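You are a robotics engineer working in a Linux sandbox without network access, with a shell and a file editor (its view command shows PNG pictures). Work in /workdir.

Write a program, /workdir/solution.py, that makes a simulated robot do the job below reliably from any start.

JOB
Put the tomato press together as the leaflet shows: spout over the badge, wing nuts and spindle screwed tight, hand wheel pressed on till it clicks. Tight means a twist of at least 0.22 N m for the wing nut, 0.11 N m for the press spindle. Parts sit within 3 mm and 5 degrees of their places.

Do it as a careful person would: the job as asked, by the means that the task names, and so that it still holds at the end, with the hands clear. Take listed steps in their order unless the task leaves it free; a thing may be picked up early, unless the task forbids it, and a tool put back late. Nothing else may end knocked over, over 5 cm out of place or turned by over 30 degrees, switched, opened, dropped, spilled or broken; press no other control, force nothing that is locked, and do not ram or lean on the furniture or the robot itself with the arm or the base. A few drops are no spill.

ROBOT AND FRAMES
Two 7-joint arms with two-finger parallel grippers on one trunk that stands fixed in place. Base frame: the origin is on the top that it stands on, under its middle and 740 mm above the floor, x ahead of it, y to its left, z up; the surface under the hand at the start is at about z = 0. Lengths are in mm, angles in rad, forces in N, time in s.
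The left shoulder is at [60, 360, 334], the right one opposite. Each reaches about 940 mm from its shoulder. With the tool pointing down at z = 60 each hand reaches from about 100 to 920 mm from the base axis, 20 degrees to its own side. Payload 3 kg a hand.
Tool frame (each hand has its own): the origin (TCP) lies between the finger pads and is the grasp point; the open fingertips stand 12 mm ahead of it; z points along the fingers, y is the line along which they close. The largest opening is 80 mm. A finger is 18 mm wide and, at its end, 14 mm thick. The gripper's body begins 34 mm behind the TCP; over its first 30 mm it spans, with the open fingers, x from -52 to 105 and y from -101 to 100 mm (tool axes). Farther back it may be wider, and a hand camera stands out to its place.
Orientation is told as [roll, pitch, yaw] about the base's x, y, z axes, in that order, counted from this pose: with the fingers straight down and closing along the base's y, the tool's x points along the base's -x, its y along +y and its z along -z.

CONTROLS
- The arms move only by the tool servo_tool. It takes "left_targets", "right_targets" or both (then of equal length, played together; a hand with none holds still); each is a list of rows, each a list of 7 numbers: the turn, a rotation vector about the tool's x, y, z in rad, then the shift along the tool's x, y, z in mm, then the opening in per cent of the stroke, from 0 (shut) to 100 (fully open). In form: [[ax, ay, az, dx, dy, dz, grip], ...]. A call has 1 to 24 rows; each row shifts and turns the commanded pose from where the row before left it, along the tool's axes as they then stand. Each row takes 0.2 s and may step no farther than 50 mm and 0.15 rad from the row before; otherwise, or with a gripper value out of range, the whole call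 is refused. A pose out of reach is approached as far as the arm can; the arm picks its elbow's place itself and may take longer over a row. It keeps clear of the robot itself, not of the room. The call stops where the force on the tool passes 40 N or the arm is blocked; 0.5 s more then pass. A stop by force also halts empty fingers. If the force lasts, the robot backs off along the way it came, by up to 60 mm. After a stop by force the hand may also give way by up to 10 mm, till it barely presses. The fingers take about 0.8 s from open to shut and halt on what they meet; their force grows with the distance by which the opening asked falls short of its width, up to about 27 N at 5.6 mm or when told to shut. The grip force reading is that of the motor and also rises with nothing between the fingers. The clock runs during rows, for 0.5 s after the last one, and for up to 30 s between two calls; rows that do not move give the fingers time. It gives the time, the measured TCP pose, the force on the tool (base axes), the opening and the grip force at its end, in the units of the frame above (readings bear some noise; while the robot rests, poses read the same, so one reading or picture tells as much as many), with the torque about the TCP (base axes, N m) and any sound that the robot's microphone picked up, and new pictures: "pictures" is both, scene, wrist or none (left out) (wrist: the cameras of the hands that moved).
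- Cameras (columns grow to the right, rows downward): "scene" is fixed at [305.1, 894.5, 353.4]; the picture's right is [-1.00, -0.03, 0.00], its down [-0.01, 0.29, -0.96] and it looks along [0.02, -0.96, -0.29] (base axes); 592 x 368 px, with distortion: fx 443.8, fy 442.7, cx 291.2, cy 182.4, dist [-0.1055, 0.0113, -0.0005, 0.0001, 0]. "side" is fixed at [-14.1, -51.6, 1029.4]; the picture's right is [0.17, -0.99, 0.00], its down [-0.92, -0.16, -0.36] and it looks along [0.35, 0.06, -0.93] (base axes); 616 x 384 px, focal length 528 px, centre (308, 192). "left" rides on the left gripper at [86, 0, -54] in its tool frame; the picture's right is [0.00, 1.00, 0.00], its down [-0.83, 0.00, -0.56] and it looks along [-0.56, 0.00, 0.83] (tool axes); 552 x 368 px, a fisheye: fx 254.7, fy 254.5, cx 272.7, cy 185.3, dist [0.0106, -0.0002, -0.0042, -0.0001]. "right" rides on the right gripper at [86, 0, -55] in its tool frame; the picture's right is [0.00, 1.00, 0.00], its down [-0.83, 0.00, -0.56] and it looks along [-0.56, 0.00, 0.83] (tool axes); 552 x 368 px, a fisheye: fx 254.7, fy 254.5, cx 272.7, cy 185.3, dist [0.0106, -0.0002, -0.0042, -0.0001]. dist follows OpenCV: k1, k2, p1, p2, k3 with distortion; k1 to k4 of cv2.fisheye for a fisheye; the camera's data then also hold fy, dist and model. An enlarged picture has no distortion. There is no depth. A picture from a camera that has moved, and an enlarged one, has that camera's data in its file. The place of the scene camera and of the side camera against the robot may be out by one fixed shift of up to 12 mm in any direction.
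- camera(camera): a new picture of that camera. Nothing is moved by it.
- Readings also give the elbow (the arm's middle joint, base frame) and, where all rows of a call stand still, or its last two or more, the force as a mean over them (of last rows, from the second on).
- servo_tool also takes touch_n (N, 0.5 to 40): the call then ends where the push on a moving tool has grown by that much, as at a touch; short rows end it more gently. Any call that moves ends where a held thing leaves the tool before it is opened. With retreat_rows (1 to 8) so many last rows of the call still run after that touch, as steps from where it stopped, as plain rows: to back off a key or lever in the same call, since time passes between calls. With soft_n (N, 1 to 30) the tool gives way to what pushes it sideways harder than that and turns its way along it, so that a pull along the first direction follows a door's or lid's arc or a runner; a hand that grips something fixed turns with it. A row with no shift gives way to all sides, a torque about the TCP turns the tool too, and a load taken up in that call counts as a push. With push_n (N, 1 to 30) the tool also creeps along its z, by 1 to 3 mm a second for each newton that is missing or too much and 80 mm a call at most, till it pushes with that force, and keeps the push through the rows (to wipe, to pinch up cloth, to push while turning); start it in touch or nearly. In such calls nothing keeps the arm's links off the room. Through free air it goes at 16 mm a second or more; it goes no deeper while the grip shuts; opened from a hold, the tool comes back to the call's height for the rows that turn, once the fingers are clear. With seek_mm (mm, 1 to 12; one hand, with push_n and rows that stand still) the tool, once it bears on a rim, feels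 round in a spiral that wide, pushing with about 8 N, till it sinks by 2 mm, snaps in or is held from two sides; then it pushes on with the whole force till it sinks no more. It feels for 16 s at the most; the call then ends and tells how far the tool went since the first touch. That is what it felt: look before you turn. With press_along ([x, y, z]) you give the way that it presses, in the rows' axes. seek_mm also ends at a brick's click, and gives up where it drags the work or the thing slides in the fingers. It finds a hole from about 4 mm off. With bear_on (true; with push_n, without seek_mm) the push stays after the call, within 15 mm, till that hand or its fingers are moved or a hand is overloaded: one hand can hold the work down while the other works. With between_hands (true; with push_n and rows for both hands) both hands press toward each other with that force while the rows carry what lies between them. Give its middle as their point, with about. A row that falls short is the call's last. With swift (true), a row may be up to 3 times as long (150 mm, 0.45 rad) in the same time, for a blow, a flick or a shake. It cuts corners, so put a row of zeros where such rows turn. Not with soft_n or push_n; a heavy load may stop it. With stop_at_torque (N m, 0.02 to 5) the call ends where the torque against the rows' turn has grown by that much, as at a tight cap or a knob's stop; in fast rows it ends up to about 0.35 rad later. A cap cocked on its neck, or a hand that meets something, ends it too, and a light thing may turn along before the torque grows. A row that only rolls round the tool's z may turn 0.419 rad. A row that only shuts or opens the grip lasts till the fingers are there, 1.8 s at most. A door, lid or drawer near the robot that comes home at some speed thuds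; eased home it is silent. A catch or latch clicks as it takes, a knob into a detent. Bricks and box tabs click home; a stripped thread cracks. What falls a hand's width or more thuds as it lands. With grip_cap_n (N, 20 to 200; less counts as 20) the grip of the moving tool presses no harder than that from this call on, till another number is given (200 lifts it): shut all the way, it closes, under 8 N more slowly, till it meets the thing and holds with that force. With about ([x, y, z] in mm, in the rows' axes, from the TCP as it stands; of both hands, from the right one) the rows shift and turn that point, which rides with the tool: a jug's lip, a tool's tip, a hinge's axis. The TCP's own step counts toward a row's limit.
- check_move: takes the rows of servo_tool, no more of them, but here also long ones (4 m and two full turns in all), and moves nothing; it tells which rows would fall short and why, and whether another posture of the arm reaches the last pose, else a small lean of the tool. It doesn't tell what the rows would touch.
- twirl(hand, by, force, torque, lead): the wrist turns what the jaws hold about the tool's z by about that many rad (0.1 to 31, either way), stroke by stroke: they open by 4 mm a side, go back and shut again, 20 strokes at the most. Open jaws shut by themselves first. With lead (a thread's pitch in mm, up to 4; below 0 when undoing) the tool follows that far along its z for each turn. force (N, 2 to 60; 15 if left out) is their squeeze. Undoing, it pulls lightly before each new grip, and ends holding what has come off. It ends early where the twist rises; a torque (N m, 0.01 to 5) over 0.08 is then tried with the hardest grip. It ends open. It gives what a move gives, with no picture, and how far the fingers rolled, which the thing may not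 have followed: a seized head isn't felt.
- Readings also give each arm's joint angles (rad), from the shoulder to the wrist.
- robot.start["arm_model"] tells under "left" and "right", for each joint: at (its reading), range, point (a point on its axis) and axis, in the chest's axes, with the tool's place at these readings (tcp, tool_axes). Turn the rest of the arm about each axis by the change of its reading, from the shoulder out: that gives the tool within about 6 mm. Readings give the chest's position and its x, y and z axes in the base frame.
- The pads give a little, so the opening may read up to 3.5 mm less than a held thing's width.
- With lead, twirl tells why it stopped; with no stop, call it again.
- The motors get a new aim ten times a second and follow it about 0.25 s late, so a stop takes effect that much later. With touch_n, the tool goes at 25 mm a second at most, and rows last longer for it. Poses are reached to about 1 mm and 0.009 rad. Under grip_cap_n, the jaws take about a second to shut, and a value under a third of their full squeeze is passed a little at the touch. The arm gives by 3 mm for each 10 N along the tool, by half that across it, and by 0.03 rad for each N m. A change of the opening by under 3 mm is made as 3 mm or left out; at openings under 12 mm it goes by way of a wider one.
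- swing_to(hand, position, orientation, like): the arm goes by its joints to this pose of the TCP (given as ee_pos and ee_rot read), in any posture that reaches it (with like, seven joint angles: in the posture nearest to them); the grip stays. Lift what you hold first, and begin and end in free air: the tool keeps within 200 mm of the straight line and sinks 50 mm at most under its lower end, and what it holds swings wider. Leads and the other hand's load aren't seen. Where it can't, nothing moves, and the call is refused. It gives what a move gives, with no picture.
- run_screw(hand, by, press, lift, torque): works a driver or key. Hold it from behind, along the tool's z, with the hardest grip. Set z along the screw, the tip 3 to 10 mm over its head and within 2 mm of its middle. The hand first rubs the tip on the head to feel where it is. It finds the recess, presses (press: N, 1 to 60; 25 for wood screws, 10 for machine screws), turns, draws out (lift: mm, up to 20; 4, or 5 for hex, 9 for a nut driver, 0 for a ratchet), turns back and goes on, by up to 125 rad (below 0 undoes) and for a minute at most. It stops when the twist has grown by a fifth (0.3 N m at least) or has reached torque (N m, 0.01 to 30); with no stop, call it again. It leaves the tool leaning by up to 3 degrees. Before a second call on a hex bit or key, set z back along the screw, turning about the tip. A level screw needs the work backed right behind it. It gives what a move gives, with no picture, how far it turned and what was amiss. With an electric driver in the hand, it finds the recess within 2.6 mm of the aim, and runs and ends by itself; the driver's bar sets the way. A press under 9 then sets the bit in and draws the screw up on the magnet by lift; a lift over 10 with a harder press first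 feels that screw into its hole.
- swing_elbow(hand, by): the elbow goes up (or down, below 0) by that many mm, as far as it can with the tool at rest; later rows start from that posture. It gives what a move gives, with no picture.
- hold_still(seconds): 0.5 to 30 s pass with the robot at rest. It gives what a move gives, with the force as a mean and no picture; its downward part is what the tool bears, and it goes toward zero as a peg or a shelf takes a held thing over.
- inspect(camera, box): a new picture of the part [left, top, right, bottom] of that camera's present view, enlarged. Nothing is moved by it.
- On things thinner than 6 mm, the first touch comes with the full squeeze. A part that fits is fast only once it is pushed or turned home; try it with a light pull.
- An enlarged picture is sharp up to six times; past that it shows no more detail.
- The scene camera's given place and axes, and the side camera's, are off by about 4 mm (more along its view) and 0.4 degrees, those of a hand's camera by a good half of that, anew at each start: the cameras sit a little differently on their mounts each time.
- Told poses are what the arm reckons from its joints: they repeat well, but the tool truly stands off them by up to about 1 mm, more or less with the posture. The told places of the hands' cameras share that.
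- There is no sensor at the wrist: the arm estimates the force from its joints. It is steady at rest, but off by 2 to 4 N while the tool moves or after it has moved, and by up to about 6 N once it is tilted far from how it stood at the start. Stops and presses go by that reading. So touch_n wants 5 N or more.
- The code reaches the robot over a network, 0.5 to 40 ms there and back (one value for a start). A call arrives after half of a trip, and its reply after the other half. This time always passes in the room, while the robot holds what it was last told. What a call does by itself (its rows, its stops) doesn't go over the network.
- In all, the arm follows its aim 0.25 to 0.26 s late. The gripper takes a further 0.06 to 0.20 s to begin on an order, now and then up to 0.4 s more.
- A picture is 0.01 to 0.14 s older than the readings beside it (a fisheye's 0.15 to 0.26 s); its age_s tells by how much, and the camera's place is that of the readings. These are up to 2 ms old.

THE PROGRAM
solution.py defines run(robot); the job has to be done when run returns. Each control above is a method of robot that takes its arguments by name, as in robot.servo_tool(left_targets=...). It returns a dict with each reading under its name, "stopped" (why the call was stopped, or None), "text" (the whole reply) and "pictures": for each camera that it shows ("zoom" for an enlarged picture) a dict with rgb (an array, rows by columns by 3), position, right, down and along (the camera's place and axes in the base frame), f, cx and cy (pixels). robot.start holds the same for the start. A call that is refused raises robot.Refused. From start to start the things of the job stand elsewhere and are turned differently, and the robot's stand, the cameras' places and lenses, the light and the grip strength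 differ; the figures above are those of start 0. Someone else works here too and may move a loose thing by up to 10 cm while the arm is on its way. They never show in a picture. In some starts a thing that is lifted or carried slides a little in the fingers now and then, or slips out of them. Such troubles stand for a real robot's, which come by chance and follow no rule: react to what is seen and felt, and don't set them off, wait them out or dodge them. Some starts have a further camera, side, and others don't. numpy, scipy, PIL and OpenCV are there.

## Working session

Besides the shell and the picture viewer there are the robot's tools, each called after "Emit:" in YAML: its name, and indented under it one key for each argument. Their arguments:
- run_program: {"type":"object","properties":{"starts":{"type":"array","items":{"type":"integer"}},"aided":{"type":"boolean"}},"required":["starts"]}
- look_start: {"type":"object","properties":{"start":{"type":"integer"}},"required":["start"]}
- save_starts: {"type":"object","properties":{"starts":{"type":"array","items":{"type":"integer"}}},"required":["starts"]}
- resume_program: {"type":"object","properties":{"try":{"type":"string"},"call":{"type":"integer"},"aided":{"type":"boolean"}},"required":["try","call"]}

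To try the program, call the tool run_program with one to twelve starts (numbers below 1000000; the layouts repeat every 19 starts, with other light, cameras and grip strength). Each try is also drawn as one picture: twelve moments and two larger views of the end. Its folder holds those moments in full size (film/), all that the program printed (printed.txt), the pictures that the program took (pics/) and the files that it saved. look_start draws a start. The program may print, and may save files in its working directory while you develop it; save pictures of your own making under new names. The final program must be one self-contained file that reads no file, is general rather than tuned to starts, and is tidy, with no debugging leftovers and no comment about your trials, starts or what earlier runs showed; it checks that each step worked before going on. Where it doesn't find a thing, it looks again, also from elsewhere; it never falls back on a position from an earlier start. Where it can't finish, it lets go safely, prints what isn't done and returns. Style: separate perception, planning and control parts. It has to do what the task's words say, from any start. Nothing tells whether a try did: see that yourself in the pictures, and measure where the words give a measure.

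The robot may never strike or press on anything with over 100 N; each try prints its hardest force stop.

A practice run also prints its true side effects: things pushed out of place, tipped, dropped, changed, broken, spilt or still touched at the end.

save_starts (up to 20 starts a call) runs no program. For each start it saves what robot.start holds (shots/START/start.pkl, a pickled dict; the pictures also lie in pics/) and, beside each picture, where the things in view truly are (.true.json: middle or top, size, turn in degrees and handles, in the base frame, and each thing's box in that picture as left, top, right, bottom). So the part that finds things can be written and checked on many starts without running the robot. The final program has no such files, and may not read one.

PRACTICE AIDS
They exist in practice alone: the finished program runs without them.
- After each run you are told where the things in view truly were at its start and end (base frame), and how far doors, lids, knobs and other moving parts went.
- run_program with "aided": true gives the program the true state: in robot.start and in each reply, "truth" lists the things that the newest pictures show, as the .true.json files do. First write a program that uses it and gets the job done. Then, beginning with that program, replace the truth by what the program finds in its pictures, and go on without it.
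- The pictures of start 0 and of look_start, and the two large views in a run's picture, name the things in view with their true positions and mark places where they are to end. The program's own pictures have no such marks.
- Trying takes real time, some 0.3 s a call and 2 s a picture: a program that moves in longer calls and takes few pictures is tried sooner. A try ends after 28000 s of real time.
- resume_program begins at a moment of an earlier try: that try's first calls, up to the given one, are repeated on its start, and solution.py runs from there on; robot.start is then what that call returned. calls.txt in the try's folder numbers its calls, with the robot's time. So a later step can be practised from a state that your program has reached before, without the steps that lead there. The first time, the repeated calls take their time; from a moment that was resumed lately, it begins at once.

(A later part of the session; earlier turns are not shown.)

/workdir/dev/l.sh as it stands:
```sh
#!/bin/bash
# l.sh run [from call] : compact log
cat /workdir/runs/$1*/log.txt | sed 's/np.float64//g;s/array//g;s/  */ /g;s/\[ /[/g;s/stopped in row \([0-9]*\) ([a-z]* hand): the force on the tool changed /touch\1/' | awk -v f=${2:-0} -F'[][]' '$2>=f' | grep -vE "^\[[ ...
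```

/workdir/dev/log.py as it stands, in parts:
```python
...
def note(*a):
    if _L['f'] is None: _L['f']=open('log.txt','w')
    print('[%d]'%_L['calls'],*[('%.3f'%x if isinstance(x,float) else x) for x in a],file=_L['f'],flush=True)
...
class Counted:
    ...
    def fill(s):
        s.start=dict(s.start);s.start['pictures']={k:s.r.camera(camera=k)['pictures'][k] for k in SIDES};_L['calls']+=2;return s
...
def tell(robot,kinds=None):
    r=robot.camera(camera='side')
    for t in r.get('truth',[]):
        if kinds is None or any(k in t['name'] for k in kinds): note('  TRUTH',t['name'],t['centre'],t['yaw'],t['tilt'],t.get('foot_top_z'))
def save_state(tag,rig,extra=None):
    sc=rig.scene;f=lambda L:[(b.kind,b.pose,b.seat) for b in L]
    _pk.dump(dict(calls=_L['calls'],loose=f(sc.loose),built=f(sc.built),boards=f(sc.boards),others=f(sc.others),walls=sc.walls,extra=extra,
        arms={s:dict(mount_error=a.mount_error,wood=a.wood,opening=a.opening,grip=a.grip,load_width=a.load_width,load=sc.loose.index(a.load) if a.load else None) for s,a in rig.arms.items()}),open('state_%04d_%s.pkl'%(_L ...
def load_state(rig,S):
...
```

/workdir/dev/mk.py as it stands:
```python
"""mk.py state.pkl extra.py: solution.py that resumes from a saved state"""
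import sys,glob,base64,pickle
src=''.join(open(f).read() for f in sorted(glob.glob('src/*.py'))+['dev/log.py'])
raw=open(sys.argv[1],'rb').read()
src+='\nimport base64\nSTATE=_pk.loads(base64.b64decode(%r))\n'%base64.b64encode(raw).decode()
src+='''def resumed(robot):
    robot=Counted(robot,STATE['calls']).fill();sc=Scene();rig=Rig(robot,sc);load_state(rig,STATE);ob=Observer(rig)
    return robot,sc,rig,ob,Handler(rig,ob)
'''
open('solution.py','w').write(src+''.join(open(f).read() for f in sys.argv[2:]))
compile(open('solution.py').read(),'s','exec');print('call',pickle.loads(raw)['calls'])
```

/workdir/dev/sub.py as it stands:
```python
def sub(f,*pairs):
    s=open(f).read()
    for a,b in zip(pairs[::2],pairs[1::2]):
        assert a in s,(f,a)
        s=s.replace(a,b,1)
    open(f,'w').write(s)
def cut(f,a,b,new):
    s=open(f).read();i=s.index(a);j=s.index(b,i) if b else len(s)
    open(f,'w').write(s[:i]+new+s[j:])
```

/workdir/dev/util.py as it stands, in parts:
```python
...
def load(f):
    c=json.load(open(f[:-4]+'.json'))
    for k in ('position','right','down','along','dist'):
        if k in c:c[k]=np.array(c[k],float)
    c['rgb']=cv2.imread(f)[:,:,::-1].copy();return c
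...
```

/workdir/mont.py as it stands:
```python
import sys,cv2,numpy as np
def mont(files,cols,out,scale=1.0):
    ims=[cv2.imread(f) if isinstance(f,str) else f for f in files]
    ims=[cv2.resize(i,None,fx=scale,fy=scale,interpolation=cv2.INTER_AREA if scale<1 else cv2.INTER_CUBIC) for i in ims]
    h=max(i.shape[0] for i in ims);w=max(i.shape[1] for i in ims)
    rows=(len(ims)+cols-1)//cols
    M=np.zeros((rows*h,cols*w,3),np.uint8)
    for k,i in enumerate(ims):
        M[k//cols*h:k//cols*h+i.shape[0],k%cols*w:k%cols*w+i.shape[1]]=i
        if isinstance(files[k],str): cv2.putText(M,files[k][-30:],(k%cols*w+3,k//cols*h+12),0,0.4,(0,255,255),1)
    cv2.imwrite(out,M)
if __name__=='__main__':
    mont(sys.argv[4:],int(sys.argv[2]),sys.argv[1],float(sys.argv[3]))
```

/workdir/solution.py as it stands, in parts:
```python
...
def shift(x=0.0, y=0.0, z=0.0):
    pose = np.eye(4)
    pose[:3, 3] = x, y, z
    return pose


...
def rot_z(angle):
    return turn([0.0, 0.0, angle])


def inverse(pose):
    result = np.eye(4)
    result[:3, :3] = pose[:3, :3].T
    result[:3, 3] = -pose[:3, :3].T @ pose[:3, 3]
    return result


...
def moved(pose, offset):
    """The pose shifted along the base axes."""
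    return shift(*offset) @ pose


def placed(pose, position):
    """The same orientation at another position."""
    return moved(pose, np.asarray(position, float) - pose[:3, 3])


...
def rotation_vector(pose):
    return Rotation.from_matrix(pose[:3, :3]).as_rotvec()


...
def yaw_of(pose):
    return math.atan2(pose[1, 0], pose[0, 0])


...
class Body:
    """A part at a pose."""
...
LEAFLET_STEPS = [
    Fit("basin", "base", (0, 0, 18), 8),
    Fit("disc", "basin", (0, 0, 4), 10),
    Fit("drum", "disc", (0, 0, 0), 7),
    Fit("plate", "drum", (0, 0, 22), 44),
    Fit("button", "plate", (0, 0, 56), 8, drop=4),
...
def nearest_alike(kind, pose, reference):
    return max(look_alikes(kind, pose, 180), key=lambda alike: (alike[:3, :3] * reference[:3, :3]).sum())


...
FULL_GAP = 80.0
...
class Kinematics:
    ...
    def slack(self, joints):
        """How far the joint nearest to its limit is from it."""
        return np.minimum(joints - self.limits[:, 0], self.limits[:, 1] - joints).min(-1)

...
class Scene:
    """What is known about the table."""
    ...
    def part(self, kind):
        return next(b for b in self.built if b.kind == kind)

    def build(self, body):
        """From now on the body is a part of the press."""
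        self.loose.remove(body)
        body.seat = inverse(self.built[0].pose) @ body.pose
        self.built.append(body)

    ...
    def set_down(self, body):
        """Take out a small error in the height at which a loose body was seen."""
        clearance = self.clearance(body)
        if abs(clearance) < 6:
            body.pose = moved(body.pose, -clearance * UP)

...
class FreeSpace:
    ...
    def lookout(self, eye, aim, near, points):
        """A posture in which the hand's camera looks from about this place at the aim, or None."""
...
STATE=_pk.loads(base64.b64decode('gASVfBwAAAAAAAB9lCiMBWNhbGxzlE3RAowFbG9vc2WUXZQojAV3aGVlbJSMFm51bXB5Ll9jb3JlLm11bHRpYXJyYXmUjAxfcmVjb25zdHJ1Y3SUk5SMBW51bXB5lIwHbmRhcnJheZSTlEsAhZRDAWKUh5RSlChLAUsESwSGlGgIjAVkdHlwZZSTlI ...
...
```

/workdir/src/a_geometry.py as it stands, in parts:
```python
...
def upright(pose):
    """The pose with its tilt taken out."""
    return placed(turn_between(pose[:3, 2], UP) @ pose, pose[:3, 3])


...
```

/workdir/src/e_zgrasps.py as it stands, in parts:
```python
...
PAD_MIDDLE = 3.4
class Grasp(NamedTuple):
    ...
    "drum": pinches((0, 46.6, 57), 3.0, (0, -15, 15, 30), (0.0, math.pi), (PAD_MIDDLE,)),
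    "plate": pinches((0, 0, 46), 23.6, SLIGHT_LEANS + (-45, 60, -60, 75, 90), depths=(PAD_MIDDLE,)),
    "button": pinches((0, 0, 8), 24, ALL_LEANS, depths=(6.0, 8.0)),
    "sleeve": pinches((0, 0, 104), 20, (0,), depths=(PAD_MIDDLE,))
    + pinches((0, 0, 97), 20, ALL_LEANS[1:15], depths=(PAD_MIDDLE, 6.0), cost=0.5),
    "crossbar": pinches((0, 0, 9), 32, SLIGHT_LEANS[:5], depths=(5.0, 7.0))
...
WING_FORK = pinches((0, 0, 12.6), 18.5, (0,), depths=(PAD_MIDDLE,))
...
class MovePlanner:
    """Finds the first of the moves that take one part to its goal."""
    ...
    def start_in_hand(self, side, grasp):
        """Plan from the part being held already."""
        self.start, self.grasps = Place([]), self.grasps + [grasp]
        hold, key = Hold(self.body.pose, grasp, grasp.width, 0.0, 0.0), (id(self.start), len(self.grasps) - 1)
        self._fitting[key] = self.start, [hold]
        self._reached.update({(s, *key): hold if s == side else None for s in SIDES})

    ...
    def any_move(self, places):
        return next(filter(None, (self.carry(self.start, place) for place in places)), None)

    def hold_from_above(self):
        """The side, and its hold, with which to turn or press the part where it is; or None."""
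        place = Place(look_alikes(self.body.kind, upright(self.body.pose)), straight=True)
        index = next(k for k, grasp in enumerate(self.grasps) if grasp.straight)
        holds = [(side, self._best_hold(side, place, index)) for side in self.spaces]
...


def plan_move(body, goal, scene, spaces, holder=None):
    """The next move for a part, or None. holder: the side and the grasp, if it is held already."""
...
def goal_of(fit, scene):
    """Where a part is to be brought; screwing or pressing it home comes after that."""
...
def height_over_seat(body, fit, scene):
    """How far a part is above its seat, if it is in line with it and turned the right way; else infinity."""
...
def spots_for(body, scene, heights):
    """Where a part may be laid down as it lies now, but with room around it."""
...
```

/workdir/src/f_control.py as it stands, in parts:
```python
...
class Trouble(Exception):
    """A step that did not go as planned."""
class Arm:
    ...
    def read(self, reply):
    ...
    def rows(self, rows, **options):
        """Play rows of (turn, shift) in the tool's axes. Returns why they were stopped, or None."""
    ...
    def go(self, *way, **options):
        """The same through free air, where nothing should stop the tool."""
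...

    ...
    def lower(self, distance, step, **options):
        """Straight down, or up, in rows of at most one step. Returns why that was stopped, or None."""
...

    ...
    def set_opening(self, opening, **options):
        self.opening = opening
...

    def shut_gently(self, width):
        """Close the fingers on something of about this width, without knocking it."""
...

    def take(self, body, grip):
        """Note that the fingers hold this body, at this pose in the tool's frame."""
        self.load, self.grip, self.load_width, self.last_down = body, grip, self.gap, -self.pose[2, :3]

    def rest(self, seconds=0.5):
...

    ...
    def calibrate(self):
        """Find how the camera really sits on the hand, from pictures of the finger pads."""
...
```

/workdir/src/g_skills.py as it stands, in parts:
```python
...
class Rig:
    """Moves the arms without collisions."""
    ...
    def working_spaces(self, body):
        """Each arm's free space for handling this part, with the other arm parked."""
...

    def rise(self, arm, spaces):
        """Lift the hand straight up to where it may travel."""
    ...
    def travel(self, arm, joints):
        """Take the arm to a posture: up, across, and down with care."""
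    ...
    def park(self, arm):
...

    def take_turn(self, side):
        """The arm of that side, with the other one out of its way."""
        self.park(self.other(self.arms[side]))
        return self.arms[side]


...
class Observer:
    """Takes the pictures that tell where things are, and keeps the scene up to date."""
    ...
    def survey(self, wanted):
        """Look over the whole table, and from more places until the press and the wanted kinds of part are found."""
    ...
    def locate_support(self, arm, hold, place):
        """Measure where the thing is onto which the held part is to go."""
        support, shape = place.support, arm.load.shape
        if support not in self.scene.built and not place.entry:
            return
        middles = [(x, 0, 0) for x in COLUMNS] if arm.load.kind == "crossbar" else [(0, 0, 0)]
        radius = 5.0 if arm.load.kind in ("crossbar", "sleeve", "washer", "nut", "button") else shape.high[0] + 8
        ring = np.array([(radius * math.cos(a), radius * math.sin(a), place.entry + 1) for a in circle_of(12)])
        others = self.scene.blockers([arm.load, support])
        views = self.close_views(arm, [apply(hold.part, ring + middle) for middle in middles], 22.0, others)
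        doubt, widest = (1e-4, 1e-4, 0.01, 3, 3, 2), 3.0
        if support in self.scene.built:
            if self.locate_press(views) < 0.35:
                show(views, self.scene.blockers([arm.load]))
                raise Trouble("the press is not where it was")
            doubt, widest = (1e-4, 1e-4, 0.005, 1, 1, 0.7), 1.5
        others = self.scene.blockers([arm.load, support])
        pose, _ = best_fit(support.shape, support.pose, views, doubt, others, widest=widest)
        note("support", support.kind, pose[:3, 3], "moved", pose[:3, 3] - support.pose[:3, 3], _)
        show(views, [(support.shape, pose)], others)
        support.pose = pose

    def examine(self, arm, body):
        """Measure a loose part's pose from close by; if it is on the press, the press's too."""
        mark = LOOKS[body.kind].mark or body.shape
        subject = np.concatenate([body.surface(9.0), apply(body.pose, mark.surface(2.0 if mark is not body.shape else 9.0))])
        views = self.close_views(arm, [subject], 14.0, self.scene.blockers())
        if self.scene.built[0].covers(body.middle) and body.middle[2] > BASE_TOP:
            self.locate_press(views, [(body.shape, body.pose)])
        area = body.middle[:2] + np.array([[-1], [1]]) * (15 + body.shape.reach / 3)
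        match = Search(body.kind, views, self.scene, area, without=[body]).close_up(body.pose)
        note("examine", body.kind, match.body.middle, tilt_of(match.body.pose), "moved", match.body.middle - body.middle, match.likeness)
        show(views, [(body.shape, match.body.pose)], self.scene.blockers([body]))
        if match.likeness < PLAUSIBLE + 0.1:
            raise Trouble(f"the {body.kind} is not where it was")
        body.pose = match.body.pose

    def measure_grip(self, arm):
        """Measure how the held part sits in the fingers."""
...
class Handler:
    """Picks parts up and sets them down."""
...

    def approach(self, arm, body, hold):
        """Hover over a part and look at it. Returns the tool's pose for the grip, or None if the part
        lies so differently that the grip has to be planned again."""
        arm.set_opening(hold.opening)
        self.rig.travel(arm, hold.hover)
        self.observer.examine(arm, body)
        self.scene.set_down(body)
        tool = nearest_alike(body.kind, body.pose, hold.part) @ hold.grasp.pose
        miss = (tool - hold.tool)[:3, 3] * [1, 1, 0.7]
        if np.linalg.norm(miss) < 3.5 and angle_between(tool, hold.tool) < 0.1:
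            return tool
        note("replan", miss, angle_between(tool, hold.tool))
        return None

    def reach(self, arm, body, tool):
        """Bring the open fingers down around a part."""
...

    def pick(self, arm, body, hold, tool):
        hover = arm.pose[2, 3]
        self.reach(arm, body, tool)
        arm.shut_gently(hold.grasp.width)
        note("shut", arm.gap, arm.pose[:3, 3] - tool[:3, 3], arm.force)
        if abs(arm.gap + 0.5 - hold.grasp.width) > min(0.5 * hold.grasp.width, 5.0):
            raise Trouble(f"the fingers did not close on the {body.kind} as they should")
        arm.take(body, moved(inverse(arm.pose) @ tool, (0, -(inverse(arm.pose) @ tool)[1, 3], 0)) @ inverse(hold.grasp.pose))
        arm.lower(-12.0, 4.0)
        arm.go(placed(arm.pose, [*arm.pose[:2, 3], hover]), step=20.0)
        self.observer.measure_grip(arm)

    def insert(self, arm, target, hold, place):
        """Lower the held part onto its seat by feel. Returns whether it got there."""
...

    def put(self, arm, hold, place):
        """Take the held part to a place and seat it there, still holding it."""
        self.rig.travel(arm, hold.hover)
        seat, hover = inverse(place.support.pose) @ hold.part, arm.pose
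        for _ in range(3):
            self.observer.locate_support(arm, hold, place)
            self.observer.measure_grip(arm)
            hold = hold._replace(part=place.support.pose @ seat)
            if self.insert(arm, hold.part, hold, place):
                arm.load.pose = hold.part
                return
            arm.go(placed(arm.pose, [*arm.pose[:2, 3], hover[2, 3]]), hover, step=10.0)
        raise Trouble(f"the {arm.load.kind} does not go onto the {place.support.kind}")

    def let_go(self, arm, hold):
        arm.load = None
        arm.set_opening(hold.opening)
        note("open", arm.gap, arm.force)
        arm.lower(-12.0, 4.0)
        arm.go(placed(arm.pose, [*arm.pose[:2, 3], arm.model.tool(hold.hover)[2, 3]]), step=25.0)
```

```bash
cd /workdir && cat > /tmp/e.py <<'EOF'
exec(open('dev/sub.py').read())
sub('src/f_control.py','''    def take(self, body, grip):''','''    def twirl(self, angle, pitch):
        """Spin what is between the fingers down its thread. Returns how far they rolled, and whether it stopped."""
        self.load = None
        self.read(self.robot.twirl(hand=self.side, by=min(angle, 31.0), force=15, lead=pitch, torque=0.3))
        self.opening = self.gap
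        note("twirl", self.pose[:3, 3], self.gap, {k: v for k, v in self.reply.items() if k in ("fingers rolled", "strokes", "stopped")})
        return self.reply["fingers rolled"], bool(self.reply["stopped"])

    def twist(self):
        """The torque with which things resist a roll of the tool."""
        return -self.torque @ self.pose[:3, 2]

    def take(self, body, grip):''')
f='src/g_skills.py'
sub(f,'''        if support not in self.scene.built and not place.entry:
            return
''','','''    def examine(self, arm, body):
        """Measure a loose part's pose from close by; if it is on the press, the press's too."""
''','''    def go_above(self, arm, body):
        """Bring a hand that points sideways to where its camera looks down on a part."""
        if arm.pose[2, 2] > -0.8:
            space, points = self.rig.space(arm), arm.points()
            found = (space.lookout(body.middle + (x, 0, 190), body.middle, arm.joints, points) for x in (50, -50, 110))
            joints = next((joints for joints in found if joints is not None), None)
            if joints is not None:
                self.rig.travel(arm, joints)

    def examine(self, arm, body):
        """Measure a loose part's pose from close by; if it is on the press, the press's too."""
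''','''        hover = arm.pose[2, 3]
        self.reach(arm, body, tool)
        arm.shut_gently(hold.grasp.width)
        note("shut", arm.gap, arm.pose[:3, 3] - tool[:3, 3], arm.force)
        if abs(arm.gap + 0.5 - hold.grasp.width) > min(0.5 * hold.grasp.width, 5.0):
            raise Trouble(f"the fingers did not close on the {body.kind} as they should")
''','''        hover = arm.pose[2, 3]
        self.reach(arm, body, tool)
        self.close_on(arm, body, hold.grasp)
''','''    def pick(self, arm''','''    def close_on(self, arm, body, grasp):
        arm.shut_gently(grasp.width)
        note("shut", arm.gap, arm.force)
        if abs(arm.gap + 0.5 - grasp.width) > min(0.5 * grasp.width, 5.0):
            raise Trouble(f"the fingers did not close on the {body.kind} as they should")

    def pick(self, arm''')
cut(f,'    def put(self',None,'''    def put(self, arm, hold, place):
        """Take the held part to a place and seat it there, still holding it.
        Returns False if it has shifted in the fingers so far that the move has to be planned again."""
        if has_shifted(arm.grip, hold):
            return False
        self.rig.travel(arm, hold.hover)
        hover, frame = arm.pose, place.support or Body(arm.load.kind, hold.part)
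        seat = inverse(frame.pose) @ hold.part
        for _ in range(3):
            if place.support:
                self.observer.locate_support(arm, hold, place)
            self.observer.measure_grip(arm)
            if has_shifted(arm.grip, hold):
                return False
            hold = hold._replace(part=frame.pose @ seat)
            if self.insert(arm, hold.part, hold, place):
                arm.load.pose = hold.part
                return True
            arm.go(placed(arm.pose, [*arm.pose[:2, 3], hover[2, 3]]), hover, step=10.0)
        raise Trouble(f"the {arm.load.kind} does not go into its place")

    def let_go(self, arm, hold):
        arm.load = None
        arm.set_opening(hold.opening)
        note("open", arm.gap, arm.force)
        arm.lower(-12.0, 4.0)
        arm.go(placed(arm.pose, [*arm.pose[:2, 3], arm.model.tool(hold.hover)[2, 3]]), step=25.0)


def has_shifted(grip, hold):
    """Whether a part sits in the fingers so differently that the hand may lack room."""
    change = grip @ hold.grasp.pose
    return np.linalg.norm(change[:3, 3]) > 2.5 or np.linalg.norm(rotation_vector(change)) > 0.07


class Fastener:
    """Screws or presses a part home. The hand is on it already, in line with it."""

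    TWIST_RESERVE = 3.0    # the wrist's torque is only an estimate, and includes the fingers' rubbing
    PRESS_FORCE = 26.0

    @staticmethod
    def run_down(arm, thread, height):
        """Spin a part down its thread until it stops, or should long have done so."""
        angle = 2 * math.pi * (height / thread.pitch + 2)
        while angle > 0.5:
            rolled, stopped = arm.twirl(angle, thread.pitch)
            angle = 0.0 if stopped or rolled < 0.1 else angle - rolled

    def tighten(self, arm, thread):
        """One stroke in small steps, until the part resists hard enough. Returns whether it does."""
        arm.rest()
        twists = [arm.twist()]
        for _ in range(64):
            if arm.rows([[0, 0, 0.05, 0, 0, 0]]) or arm.model.slack(arm.joints) < 0.03:
                break
            twists.append(arm.twist())
            if twists[-1] - twists[0] > self.TWIST_RESERVE * thread.tight:
                break
        note("tighten", np.array(twists) - twists[0], arm.gap)
        return twists[-1] - twists[0] > self.TWIST_RESERVE * thread.tight

    def press(self, arm):
        """Push straight down until the part clicks. Returns whether it did."""
        for _ in range(2):
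            arm.rows([[0.0] * 6] * 20, push_n=self.PRESS_FORCE)
            note("press", arm.pose[:3, 3], arm.force, arm.reply["text"][-300:])
            if "click" in arm.reply["text"]:
                return True
        return False
''')
EOF
python3 /tmp/e.py; cat > src/h_task.py <<'EOF'


# ======================================================================================
# The job, step by step
# ======================================================================================

class Assembler:
    """Carries out the leaflet's steps, and goes on from whatever it finds when one goes wrong."""

    ACTIONS_PER_STEP, TROUBLES_PER_STEP = 24, 6
    SEATED = 2.0    # a part that is seen within this height of its seat counts as seated

    def __init__(self, robot):
        self.scene = Scene()
        self.rig = Rig(robot, self.scene)
        self.observer = Observer(self.rig)
        self.handler = Handler(self.rig, self.observer)
        self.fastener = Fastener()

    def prepare(self):
        for arm in self.rig.arms.values():
            arm.move(placed(arm.pose, [430, max(arm.pose[1, 3], -350), 370]))
            for _ in range(3):
                if arm.calibrate():
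                    break
                arm.move(moved(arm.pose, (-40, 0, 0)))
        self.observer.survey([fit.kind for fit in LEAFLET_STEPS])
        if not self.scene.built:
            raise Trouble("the base of the press is nowhere to be seen")

    def carry_out(self, fit):
        troubles = 0
        for _ in range(self.ACTIONS_PER_STEP):
            try:
                done = self.advance(fit)
                if done:
                    return self.scene.build(done)
            except Trouble as trouble:
                troubles += 1
                print(f"{fit.kind}: {trouble}; looking again")
                note("TROUBLE", trouble)
                if troubles == self.TROUBLES_PER_STEP:
                    raise
                self.hands_up()
                self.observer.survey([fit.kind])
        raise Trouble(f"the {fit.kind} does not come to sit as it should")

    def advance(self, fit):
        """Do the next thing that this step needs. Returns the part once it is seen to be in place and fast."""
        holder = self.rig.holder()
        bodies = [holder.load] if holder else [body for body in self.scene.loose if body.kind == fit.kind]
        if not bodies:
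            raise Trouble(f"no {fit.kind} is to be seen")
        body = min(bodies, key=lambda body: height_over_seat(body, fit, self.scene))
        height = math.inf if holder else height_over_seat(body, fit, self.scene)
        if height > fit.stand_off + self.SEATED:
            return self.bring(fit, bodies)
        if fit.stand_off:
            return self.fasten(fit, body, height)
        arm = self.rig.working_arm()
        self.observer.go_above(arm, body)
        return self.check(arm, body, fit)

    def check(self, arm, body, fit):
        """Look at a part. Returns it if it is on its seat."""
        self.observer.examine(arm, body)
        note("CHECK", fit.kind, (inverse(self.scene.part(fit.mate).pose) @ body.pose)[:3, 3] - fit.seat, yaw_of(inverse(self.scene.built[0].pose) @ body.pose), height_over_seat(body, fit, self.scene))
        return body if height_over_seat(body, fit, self.scene) < self.SEATED else None

    def bring(self, fit, bodies):
        """Make one move toward the goal with the handiest of these parts."""
        goal, holder = goal_of(fit, self.scene), self.rig.holder()
        held = holder and (holder.side, Grasp(inverse(holder.grip), holder.gap + 1.0))
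        plans = [(plan_move(body, goal, self.scene, self.rig.working_spaces(body), held), body) for body in bodies]
        plans = [plan for plan in plans if plan[0]]
        if not plans:
            raise Trouble(f"no way was found to take the {fit.kind} to its place")
        move, body = min(plans, key=lambda plan: (plan[0].place is not goal, plan[0].cost))
        note("=====", fit.kind, move.side, "held" if held else body.middle, math.degrees(math.acos(-min(move.pick.grasp.pose[2, 2], 1) * .99999)), move.pick.grasp.width, move.cost, move.place is goal or move.put.part[:3, 3], move.pick.opening, move.put.opening, move.put.rise)
        arm = self.rig.take_turn(move.side)
        if not holder:
            tool = self.handler.approach(arm, body, move.pick)
            if tool is None:
                return None
            self.handler.pick(arm, body, move.pick, tool)
        if not self.handler.put(arm, move.put, move.place):
            return None
        if move.place is goal and goal.straight:
            return self.drive_home(arm, body, fit, move.put, fit.stand_off)
        self.handler.let_go(arm, move.put)
        return None

    def fasten(self, fit, body, height):
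        """Take a part that has been started on its seat from above, and drive it on."""
        by_wings = fit.kind == "nut" and height < self.SEATED
        found = MovePlanner(body, self.rig.working_spaces(body), WING_FORK if by_wings else None).hold_from_above()
        if not found:
            raise Trouble(f"neither hand gets above the {fit.kind}")
        note("===== fasten", fit.kind, height, found[0], found[1].cost, found[1].joints)
        arm, hold = self.rig.take_turn(found[0]), found[1]
        tool = self.handler.approach(arm, body, hold, keep_upright=True)
        if tool is None or abs(height_over_seat(body, fit, self.scene) - height) > self.SEATED:
            return None
        self.handler.reach(arm, body, tool)
        if by_wings:
            arm.set_opening(hold.grasp.width)
        else:
            self.handler.close_on(arm, body, hold.grasp)
        return self.drive_home(arm, body, fit, hold, height)

    def drive_home(self, arm, body, fit, hold, height):
        """Press, spin down or tighten the part in the fingers. Returns it if it is then fast on its seat."""
        fast = False
        if not fit.thread:
            fast = self.fastener.press(arm)
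        elif height < self.SEATED:
            fast = self.fastener.tighten(arm, fit.thread)
        else:
            self.fastener.run_down(arm, fit.thread, height)
        sunk = upright(body.pose) @ shift(z=-height)
        body.pose = placed(arm.pose @ inverse(hold.grasp.pose), sunk[:3, 3])
        if hold.grasp in WING_FORK:
            body.pose = body.pose @ rot_z(FORK_LAG)
            arm.rows([[0, 0, -FORK_LAG / 3, 0, 0, 0]] * 3)
        self.handler.let_go(arm, hold._replace(opening=max(hold.opening, arm.opening)))
        return self.check(arm, body, fit) and fast and body

    def hands_up(self):
        """Open the fingers that hold no part, and lift both hands clear of everything."""
        for arm in self.rig.arms.values():
            if not arm.load and arm.opening < arm.gap - 1:
                arm.set_opening(min(arm.gap + 9, FULL_GAP))
            self.rig.rise(arm, self.rig.spaces(arm))

    def retire(self):
        """Lay down what is still held, and take both hands away."""
        self.hands_up()
        holder = self.rig.holder()
        if holder:
            body, spaces = holder.load, self.rig.working_spaces(holder.load)
            planner = MovePlanner(body, spaces)
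            planner.start_in_hand(holder.side, Grasp(inverse(holder.grip), holder.gap + 1.0))
            move = planner.any_move(spots_for(body, self.scene, spaces["left"].heights))
            if move and self.handler.put(self.rig.take_turn(move.side), move.put, move.place):
                self.handler.let_go(holder, move.put)
        for arm in self.rig.arms.values():
            self.rig.park(arm)


def run(robot):
    robot = Counted(robot)    # DEV
    assembler, steps = Assembler(robot), list(LEAFLET_STEPS)
    try:
        assembler.prepare()
        while steps:
            save_state(steps[0].kind, assembler.rig)    # DEV
            assembler.carry_out(steps[0])
            steps.pop(0)
        print("The press is put together.")
    except (Trouble, robot.Refused) as trouble:
        print(f"Stopped, as {trouble}. Not done: {', '.join(fit.kind for fit in steps)}.")
    try:
        assembler.retire()
    except (Trouble, robot.Refused) as trouble:
        print(f"The hands could not be taken away, as {trouble}.")
EOF
cat > /tmp/e.py <<'EOF'
exec(open('dev/sub.py').read())
sub('src/h_task.py','if hold.grasp in WING_FORK:','if hold.grasp is WING_FORK[0]:')
sub('src/e_zgrasps.py','''depths=(PAD_MIDDLE,))

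''','''depths=(PAD_MIDDLE,))
FORK_LAG = 0.65    # how far the wings then trail behind the hand

''')
sub('src/g_skills.py','''    def approach(self, arm, body, hold):''','''    def approach(self, arm, body, hold, keep_upright=False):''',
'''        self.scene.set_down(body)
        tool = nearest_alike(body.kind, body.pose, hold.part)''','''        if not keep_upright:
            self.scene.set_down(body)
        tool = nearest_alike(body.kind, upright(body.pose) if keep_upright else body.pose, hold.part)''',
'''    def take_turn(self, side):''','''    def working_arm(self):
        return min(self.arms.values(), key=self.is_parked)

    def take_turn(self, side):''')
EOF
python3 /tmp/e.py; cat > build.py <<'EOF'
"""build.py [final | extra files]: concatenates src/*.py into solution.py; 'final' strips the dev lines"""
import sys,glob,re
src=''.join(open(f).read() for f in sorted(glob.glob('src/*.py')))
if sys.argv[1:]==['final']:
    src=''.join(l for l in src.splitlines(True) if not re.match(r'\s*(note|show)\(',l) and '# DEV' not in l)
else:
    src+=''.join(open(f).read() for f in ['dev/log.py']+sys.argv[1:])
compile(src,'solution.py','exec');open('solution.py','w').write(src)
EOF
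cat > dev/r1.py <<'EOF'
def run(robot):
    robot=Counted(robot,STATE['calls']).fill();A=Assembler(robot);load_state(A.rig,STATE)
    tell(robot,['nut','spindle','wheel','washer'])
    for fit in LEAFLET_STEPS[globals().get('FIRST',len(A.scene.built)-1):globals().get('LAST',14)]:
        save_state(fit.kind,A.rig);A.carry_out(fit)
    A.retire();tell(robot)
EOF
grep -n "FORK_LAG\|WING_FORK" src/e_zgrasps.py; echo 'FIRST=12' > /tmp/x.py; python3 dev/mk.py runs/026_start23/state_0636_end.pkl dev/r1.py /tmp/x.py
```

```text
52:WING_FORK = pinches((0, 0, 12.6), 18.5, (0,), depths=(PAD_MIDDLE,))
53:FORK_LAG = 0.65    # how far the wings then trail behind the hand
call 636
```

Emit:
resume_program:
  try: "026_start23"
  call: 636
  aided: true

```text
start 23: the program crashed; ended at 1600 s after 411 calls; force stops 0; side effects: none; picture: runs/033_start23/film.png
truly, at the start (base frame, mm): press base middle [297.0, 57.0, 78.0], turned -95.0 degrees; juice basin middle [401.0, 410.0, 21.0], turned -90.0 degrees; draining disc middle [257.0, 415.0, 19.0], turned -90.0 degrees; pierced drum middle [415.0, 255.0, 41.0], turned -90.0 degrees; pressing plate middle [270.0, 260.0, 40.0], turned -90.0 degrees; thrust button middle [205.0, -130.0, 12.0], turned 98.0 degrees; press crossbar middle [430.0, -200.0, 20.0], turned -90.0 degrees; column sleeve middle [360.0, -100.0, 63.0], turned -90.0 degrees; washer middle [270.0, -95.0, 18.0], turned -90.0 degrees; column sleeve middle [360.0, -155.0, 63.0], turned -90.0 degrees; washer middle [270.0, -145.0, 18.0], turned -90.0 degrees; wing nut middle [226.0, -172.0, 16.0], turned 0.0 degrees; wing nut middle [310.0, -250.0, 16.0], turned -136.0 degrees; press spindle middle [232.0, -210.0, 20.0], turned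 -165.0 degrees; hand wheel middle [337.0, -328.0, 22.0], turned -112.0 degrees; press leaflet middle [614.0, 76.0, 133.0], turned -95.0 degrees
truly, at the end (base frame, mm): press base middle [297.0, 57.0, 78.0], turned -95.0 degrees; juice basin middle [286.0, 58.0, 31.0], turned -95.0 degrees; pierced drum middle [299.0, 57.0, 55.0], turned -93.0 degrees; pressing plate middle [300.0, 58.0, 76.0], turned -138.0 degrees; thrust button middle [300.0, 58.0, 107.0], turned 123.0 degrees; press crossbar middle [422.0, 20.0, 20.0], turned -91.0 degrees; column sleeve middle [304.0, 139.0, 73.0], turned 155.0 degrees; washer middle [271.0, -95.0, 18.0], turned -74.0 degrees; column sleeve middle [290.0, -24.0, 73.0], turned 36.0 degrees; washer middle [446.0, -125.0, 10.0], turned -38.0 degrees; wing nut middle [229.0, -172.0, 16.0], turned 0.0 degrees; wing nut middle [313.0, -249.0, 16.0], turned -136.0 degrees; press spindle middle [409.0, 20.0, 20.0], turned 89.0 degrees; hand wheel middle [338.0, -328.0, 22.0], turned -112.0 degrees; press leaflet middle [614.0, 76.0, 133.0], turned -95.0 degrees; white peg board middle [341.0, -200.0, 21.0], turned -90.0 degrees
spindle: the right arm finds no way to where it is needed; looking again
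spindle: the spindle is not where it was; looking again
spindle: no way was found to take the spindle to its place; looking again
spindle: no way was found to take the spindle to its place; looking again
spindle: the spindle is not where it was; looking again
spindle: the spindle is not where it was; looking again
Traceback (most recent call last):
  File "solution.py", line 2633, in run
    save_state(fit.kind,A.rig);A.carry_out(fit)
                               ~~~~~~~~~~~^^^^^
  File "solution.py", line 2433, in carry_out
    done = self.advance(fit)
  File "solution.py", line 2455, in advance
    return self.bring(fit, bodies)
           ~~~~~~~~~~^^^^^^^^^^^^^
  File "solution.py", line 2480, in bring
    tool = self.handler.approach(arm, body, move.pick)
  File "solution.py", line 2283, in approach
    self.observer.examine(arm, body)
    ~~~~~~~~~~~~~~~~~~~~~^^^^^^^^^^^
  File "solution.py", line 2253, in examine
    raise Trouble(f"the {body.kind} is not where it was")
<run_path>.Trouble: the spindle is not where it was
```

```bash
cd /workdir && W=200 dev/l.sh 033 | head -70; cat runs/033*/moves.txt | head -3 | cut -c1-200
```

```text
[639] TRUTH press base 297.000 57.000 78.000 -95.000 0
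[639] TRUTH juice basin 287.000 57.000 31.000 -95.000 0
[639] TRUTH pierced drum 300.000 58.000 55.000 0 0
[639] TRUTH pressing plate 300.000 58.000 76.000 0 0
[639] TRUTH thrust button 300.000 58.000 107.000 0 0
[639] TRUTH press crossbar 298.000 58.000 140.000 -95.000 0
[639] TRUTH column sleeve 305.000 140.000 73.000 0 0
[639] TRUTH washer 270.000 -94.000 18.000 0 0
[639] TRUTH column sleeve 290.000 -24.000 73.000 0 0
[639] TRUTH washer 291.000 -25.000 146.000 0 0
[639] TRUTH wing nut 228.000 -172.000 16.000 0.000 90
[639] TRUTH wing nut 312.000 -248.000 16.000 -136.000 90
[639] TRUTH press spindle 235.000 -226.000 20.000 -79.000 90
[639] TRUTH hand wheel 337.000 -328.000 22.000 0 0
[639] TRUTH white drying board 345.000 335.000 4.000 0 0
[639] TRUTH press leaflet 614.000 76.000 133.000 0 0
[639] TRUTH washer [270.0, -94.0, 18.0] -74.000 0 [16.0, 19.0]
[639] TRUTH washer [291.0, -25.0, 146.0] -164.000 0 [144.0, 147.0]
[639] TRUTH wing nut [228.0, -172.0, 16.0] 0.000 90 [2.0, 29.0]
[639] TRUTH wing nut [312.0, -248.0, 16.0] -136.000 90 [2.0, 29.0]
[639] TRUTH press spindle [235.0, -226.0, 20.0] -79.000 90 [6.0, 34.0]
[639] TRUTH hand wheel [337.0, -328.0, 22.0] -112.000 0 [8.0, 35.0]
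[639] ===== spindle right [232.15 -210.45 19.82] 44.190 23.600012 3.049 [360.00 -212.63 10.00] 35.600014 35.600014 0.000
[640] REPLY ['stops so far: 1, the hardest at 40 N']
[643] TRUTH white peg board 340.000 -200.000 21.000 0 0
[650] examine spindle [235.43 -225.56 19.68] 1.580 moved [3.28 -15.11 -0.15] 0.671
[650] replan [3.47 -15.08 0.04] 0.023
[650] ===== spindle right [235.43 -225.56 19.92] 45.513 23.600002 3.076 [360.00 -212.63 10.00] 35.600002 35.600002 0.000
[660] examine spindle [235.23 -225.81 18.86] 1.568 moved [-0.20 -0.25 -1.06] 0.676
[662] settle 1 [0.14 0.20 0.13] 0.007
[663] down False [0.26 0.20 -0.23] [-1.50 -1.80 2.40]
[664] shut 22.800 [-1.50 -1.80 2.50]
[665] TRUTH press spindle 235.000 -226.000 32.000 -79.000 90
[666] TRUTH press spindle 235.000 -226.000 66.000 -79.000 90
[667] TRUTH press spindle 235.000 -226.000 65.000 -79.000 90
[668] grip spindle 22.800 [-0.30 -0.72 0.32] [0.02 0.00 -0.00] 0.617
[669] TRUTH press spindle 235.000 -226.000 196.000 -79.000 90
[670] TRUTH press spindle 311.000 -205.000 221.000 -9.000 61
[671] TRUTH press spindle 361.000 -213.000 223.000 77.000 0
[672] TRUTH press spindle 362.000 -213.000 93.000 77.000 0
[673] TRUTH press spindle 339.000 -173.000 123.000 78.000 1
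[674] TRUTH press spindle 339.000 -174.000 122.000 78.000 1
[676] TRUTH press spindle 362.000 -213.000 93.000 77.000 1
[677] TRUTH press spindle 361.000 -213.000 93.000 77.000 1
[678] support peg board [339.65 -201.62 -1.18] moved [-0.35 -1.01 -1.18] 0.782
[680] grip spindle 22.800 [1.39 2.15 0.62] [-0.06 0.01 -0.05] 0.600
[680] ===== spindle right held 45.929 23.800 2.624 [170.17 -279.12 11.72] 23.800 35.800 3.000
[681] TRUTH press spindle 361.000 -213.000 224.000 77.000 0
[682] TRUTH press spindle 260.000 -214.000 123.000 25.000 68
[683] TRUTH press spindle 172.000 -246.000 60.000 0.000 90
[685] grip spindle 22.800 [-0.91 -0.59 -0.25] [0.02 -0.01 0.03] 0.628
[686] TRUTH press spindle 171.000 -246.000 17.000 0.000 90
[687] TRUTH press spindle 171.000 -246.000 18.000 0.000 90
[689] TRUTH press spindle 171.000 -247.000 18.000 0.000 90
[691] settle 4 [0.50 0.07 -0.39] 0.007
[692] TRUTH press spindle 170.000 -247.000 15.000 0.000 90
[692] inserted [-0.93 -0.38 2.66] [-1.00 0.30 0.90] [0.32 -0.33 -0.12]
[693] TRUTH press spindle 167.000 -246.000 12.000 0.000 90
[693] open 35.600 [-0.70 0.50 2.20]
[695] ===== spindle right [170.00 -246.62 11.78] 44.860 23.600014 3.016 [359.64 -213.64 8.82] 35.600014 35.600014 0.000
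[704] examine spindle [166.01 -246.71 12.14] 1.582 moved [-3.99 -0.09 0.36] 0.588
[704] replan [-4.00 0.05 0.10] 0.014
[704] ===== spindle right [166.01 -246.71 11.95] 50.000 23.600 3.105 [359.64 -213.64 8.82] 35.600 35.600 0.000
[713] examine spindle [165.83 -246.77 12.18] 1.572 moved [-0.17 -0.06 0.23] 0.579
[714] settle 0 [-0.43 -0.03 -0.19] 0.004
[715] down False [0.53 -0.07 0.09] [0.30 0.60 2.60]
[716] TRUTH press spindle 167.000 -247.000 12.000 -1.000 90
[716] shut 22.800 [0.50 0.60 2.70]
[717] TRUTH press spindle 167.000 -247.000 24.000 -1.000 90
[718] TRUTH press spindle 166.000 -247.000 55.000 -1.000 90
640 swing l 0 [412.40 334.20 349.60] [-0.13  0.02 -1.67] [-0.07 -0.54  0.13  2.53  0.05  1.28 -1.64] [ 0.50  0.20 -1.10] 34.0   
641 swing l 0 [323.80 540.00 485.60] [-0.00 -0.00  0.60] [-0.60 -0.75 -0.00  2.35  0.00  1.54  0.00] [ 2.30 -0.30  1.10] 34.0   
642 servo r 1 [ 379.70 -360.70  485.50] [ 0.00 -0.00  0.00] [-0.00 -0.75  0.00  2.35  0.00  1.54 -0.01] [-1.20 -0.70  0.50] 36.0   
```

View /workdir/runs/033_start23/film.png

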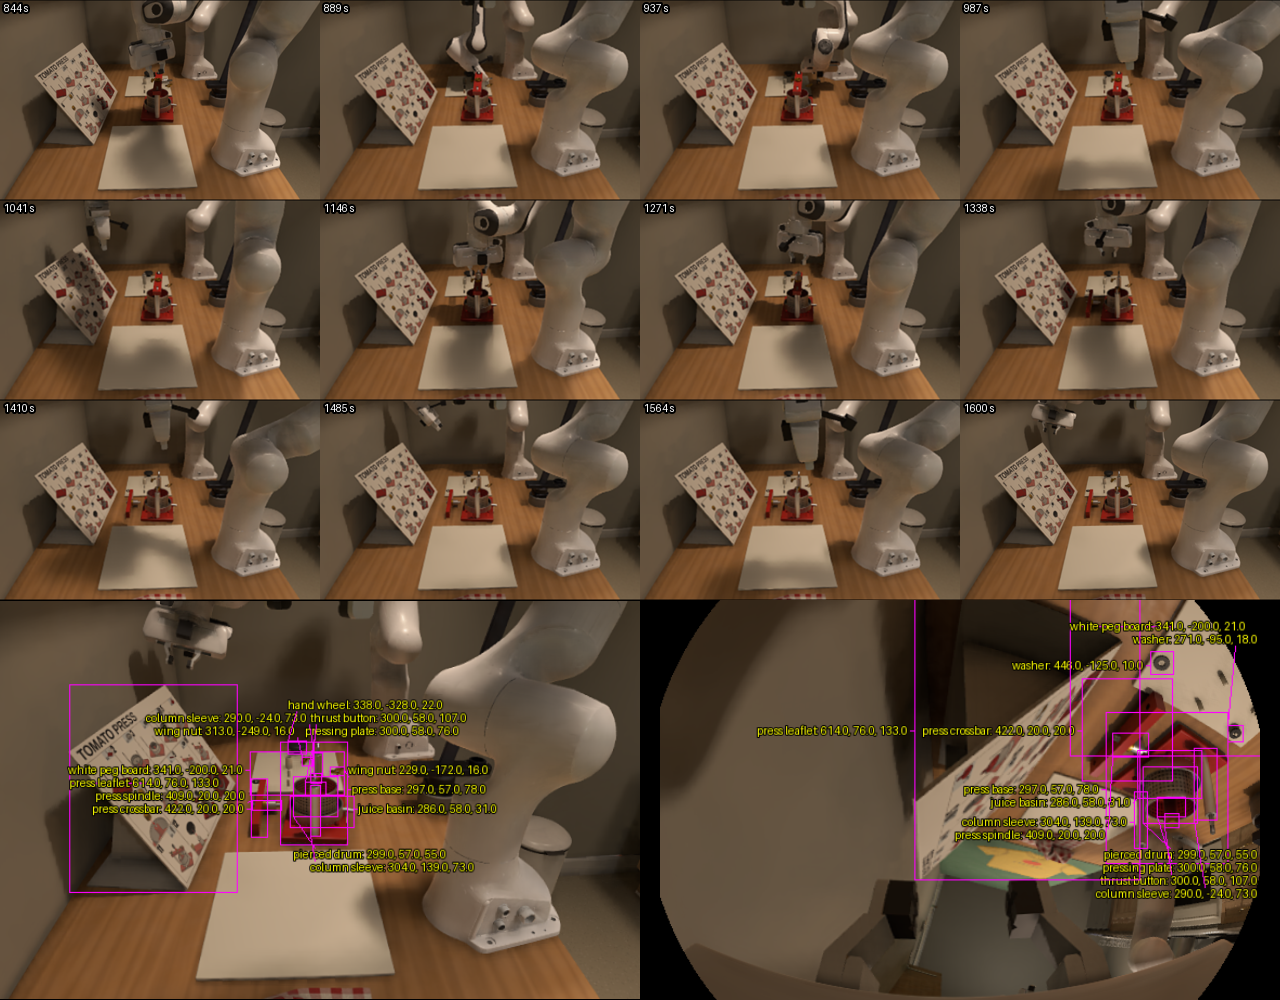

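```bash
cd /workdir && W=190 dev/l.sh 033 719 | grep -vE "TRUTH (press spindle|white)|\] (base|nut|wheel) \[" | head -75
```

```text
[720] grip spindle 22.800 [-0.67 1.46 1.17] [-0.03 -0.01 -0.01] 0.553
[721] refused right [0.65 0.04 0.44 2.99 -0.43 0.82 -0.06] [0.07 -0.08 0.08 2.45 0.50 1.53 -2.70] it found no way there; nothing moved
[721] TROUBLE the right arm finds no way to where it is needed
[738] TRUTH napkin 319.000 625.000 13.000 0 None
[751] ===== spindle right held 49.576 23.800 0.265 [360.35 -212.15 10.00] 23.800 35.800 0.000
[763] support peg board [339.38 -201.63 -0.89] moved [-0.99 -1.51 -0.89] 0.661
[765] grip spindle 22.800 [0.71 0.42 0.08] [-0.01 0.00 -0.02] 0.562
[771] settle 4 [-0.52 0.12 0.66] 0.003
[772] TRUTH wing nut 229.000 -172.000 16.000 0.000 90
[773] TRUTH washer 271.000 -95.000 18.000 0 0
[773] TRUTH wing nut 313.000 -249.000 16.000 -136.000 90
[773] TRUTH hand wheel 338.000 -328.000 22.000 0 0
[774] touch 3.438 [-0.50 -3.60 2.60]
[774] inserted [0.13 0.24 0.45] [-0.50 -3.60 2.60] [0.17 -0.08 -0.40]
[775] open 35.600 [-0.60 -3.10 2.30]
[777] ===== spindle left [359.22 -213.56 41.61] 0.256 23.600 1.066 True 35.600 35.600 0.000
[790] examine spindle [361.89 -211.89 41.37] 0.000 moved [2.67 1.67 -0.24] 0.685
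[791] settle 0 [0.44 0.12 -0.29] 0.005
[792] down False [-0.24 0.38 -0.01] [1.00 0.10 -0.80]
[793] shut 23.800 [1.20 0.20 -0.80]
[797] grip spindle 23.800 [-0.27 0.07 -1.95] [0.00 -0.00 -0.00] 0.776
[805] press [298.44 58.58 0.52] -1.658 moved [-0.08 1.31 0.52] 0.733
[805] support crossbar [298.33 58.65 127.12] moved [-0.22 0.74 -1.16] 0.852
[807] grip spindle 23.800 [-0.01 -0.19 0.06] [-0.00 -0.00 0.00] 0.763
[813] settle 4 [-0.41 0.42 -0.17] 0.004
[816] inserted [-0.79 0.18 -2.63] [0.00 -0.20 -1.00] [0.04 -0.15 0.01]
[817] TRUTH press crossbar 297.000 58.000 140.000 -95.000 0
[817] TRUTH washer 290.000 -24.000 146.000 0 0
[817] twirl [296.70 58.70 186.20] 37.000 {'stopped': None, 'fingers rolled': 20.071, 'strokes': 7}
[818] TRUTH washer 291.000 -24.000 146.000 0 0
[818] twirl [297.40 57.90 181.20] 36.000 {'stopped': None, 'fingers rolled': 15.533, 'strokes': 6}
[819] twirl [296.70 57.90 179.80] 36.600 {'stopped': 'the twist at the wrist rose to the torque asked for', 'fingers rolled': 7.679, 'strokes': 5}
[820] open 36.600 [1.10 0.00 -1.10]
[830] press [297.66 57.61 0.73] -1.649 moved [-0.78 -0.97 0.20] 0.672
[830] examine spindle [298.27 59.02 151.01] 0.074 moved [-0.18 0.12 -0.61] 0.830
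[830] CHECK spindle [3.45 -2.06 -0.70] -1.392 inf
[830] ===== spindle left [298.27 59.02 151.01] 0.256 23.600 0.649 True 35.600 35.600 0.000
[840] press [298.04 57.60 0.39] -1.650 moved [0.38 -0.01 -0.33] 0.692
[840] examine spindle [297.62 57.75 151.69] 0.011 moved [-0.65 -1.27 0.68] 0.826
[842] settle 1 [0.56 -0.20 -0.31] 0.004
[843] down False [0.24 -0.00 -0.49] [2.40 0.10 -0.50]
[844] TRUTH column sleeve 305.000 139.000 73.000 0 0
[844] TRUTH column sleeve 291.000 -24.000 73.000 0 0
[844] shut 23.400 [2.20 0.40 -0.40]
[845] TRUTH press crossbar 298.000 58.000 152.000 -95.000 0
[845] TRUTH washer 291.000 -24.000 158.000 0 0
[846] TRUTH press crossbar 298.000 57.000 206.000 -95.000 0
[846] TRUTH washer 291.000 -24.000 211.000 0 0
[848] grip spindle 23.400 [-0.66 0.13 -0.25] [0.01 -0.01 -0.00] 0.614
[849] TRUTH press crossbar 298.000 57.000 214.000 35.000 1
[849] TRUTH washer 366.000 103.000 221.000 0 1
[850] TRUTH press crossbar 367.000 17.000 214.000 35.000 1
[850] TRUTH washer 435.000 63.000 221.000 0 1
[851] TRUTH press crossbar 367.000 17.000 215.000 35.000 1
[852] TRUTH draining disc 299.000 57.000 33.000 0 0
[853] TRUTH press crossbar 298.000 57.000 215.000 35.000 1
[854] TRUTH press crossbar 298.000 58.000 214.000 35.000 1
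[854] TRUTH washer 366.000 104.000 221.000 0 1
[855] press [297.93 58.72 -1.45] -1.652 moved [-0.11 1.12 -1.84] 0.453
[855] support crossbar [298.15 60.16 124.93] moved [0.34 1.37 -0.02] 0.104
[857] grip spindle 23.400 [-0.14 -0.11 1.12] [-0.00 -0.00 0.00] 0.597
[858] TRUTH press crossbar 297.000 60.000 176.000 34.000 0
[858] TRUTH washer 365.000 105.000 181.000 0 0
[859] TRUTH press crossbar 297.000 59.000 176.000 34.000 0
[860] TRUTH press crossbar 298.000 59.000 176.000 34.000 0
[860] TRUTH washer 366.000 105.000 181.000 0 0
[861] TRUTH press crossbar 297.000 59.000 175.000 34.000 1
[861] TRUTH washer 366.000 105.000 180.000 0 1
[861] settle 3 [-0.14 -0.19 0.25] 0.007
[862] TRUTH press crossbar 297.000 59.000 172.000 34.000 0
[862] TRUTH washer 366.000 105.000 177.000 0 0
[863] TRUTH press crossbar 297.000 59.000 165.000 34.000 0
[863] TRUTH washer 366.000 105.000 170.000 0 0
[863] inserted [0.14 -0.01 -3.15] [1.70 0.20 -3.70] [0.04 0.07 -0.04]
[864] TRUTH juice basin 286.000 58.000 31.000 -95.000 0
```

```bash
cd /workdir && python3 mont.py v/a.jpg 4 0.6 runs/033*/s*_668.jpg runs/033*/s*_680.jpg runs/033*/s*_720.jpg runs/033*/s*_797.jpg runs/033*/s*_830.jpg runs/033*/s*_650.jpg && python3 -c "
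import cv2;print(cv2.imread('v/a.jpg').shape)"
```

```text
(662, 1324, 3)
```

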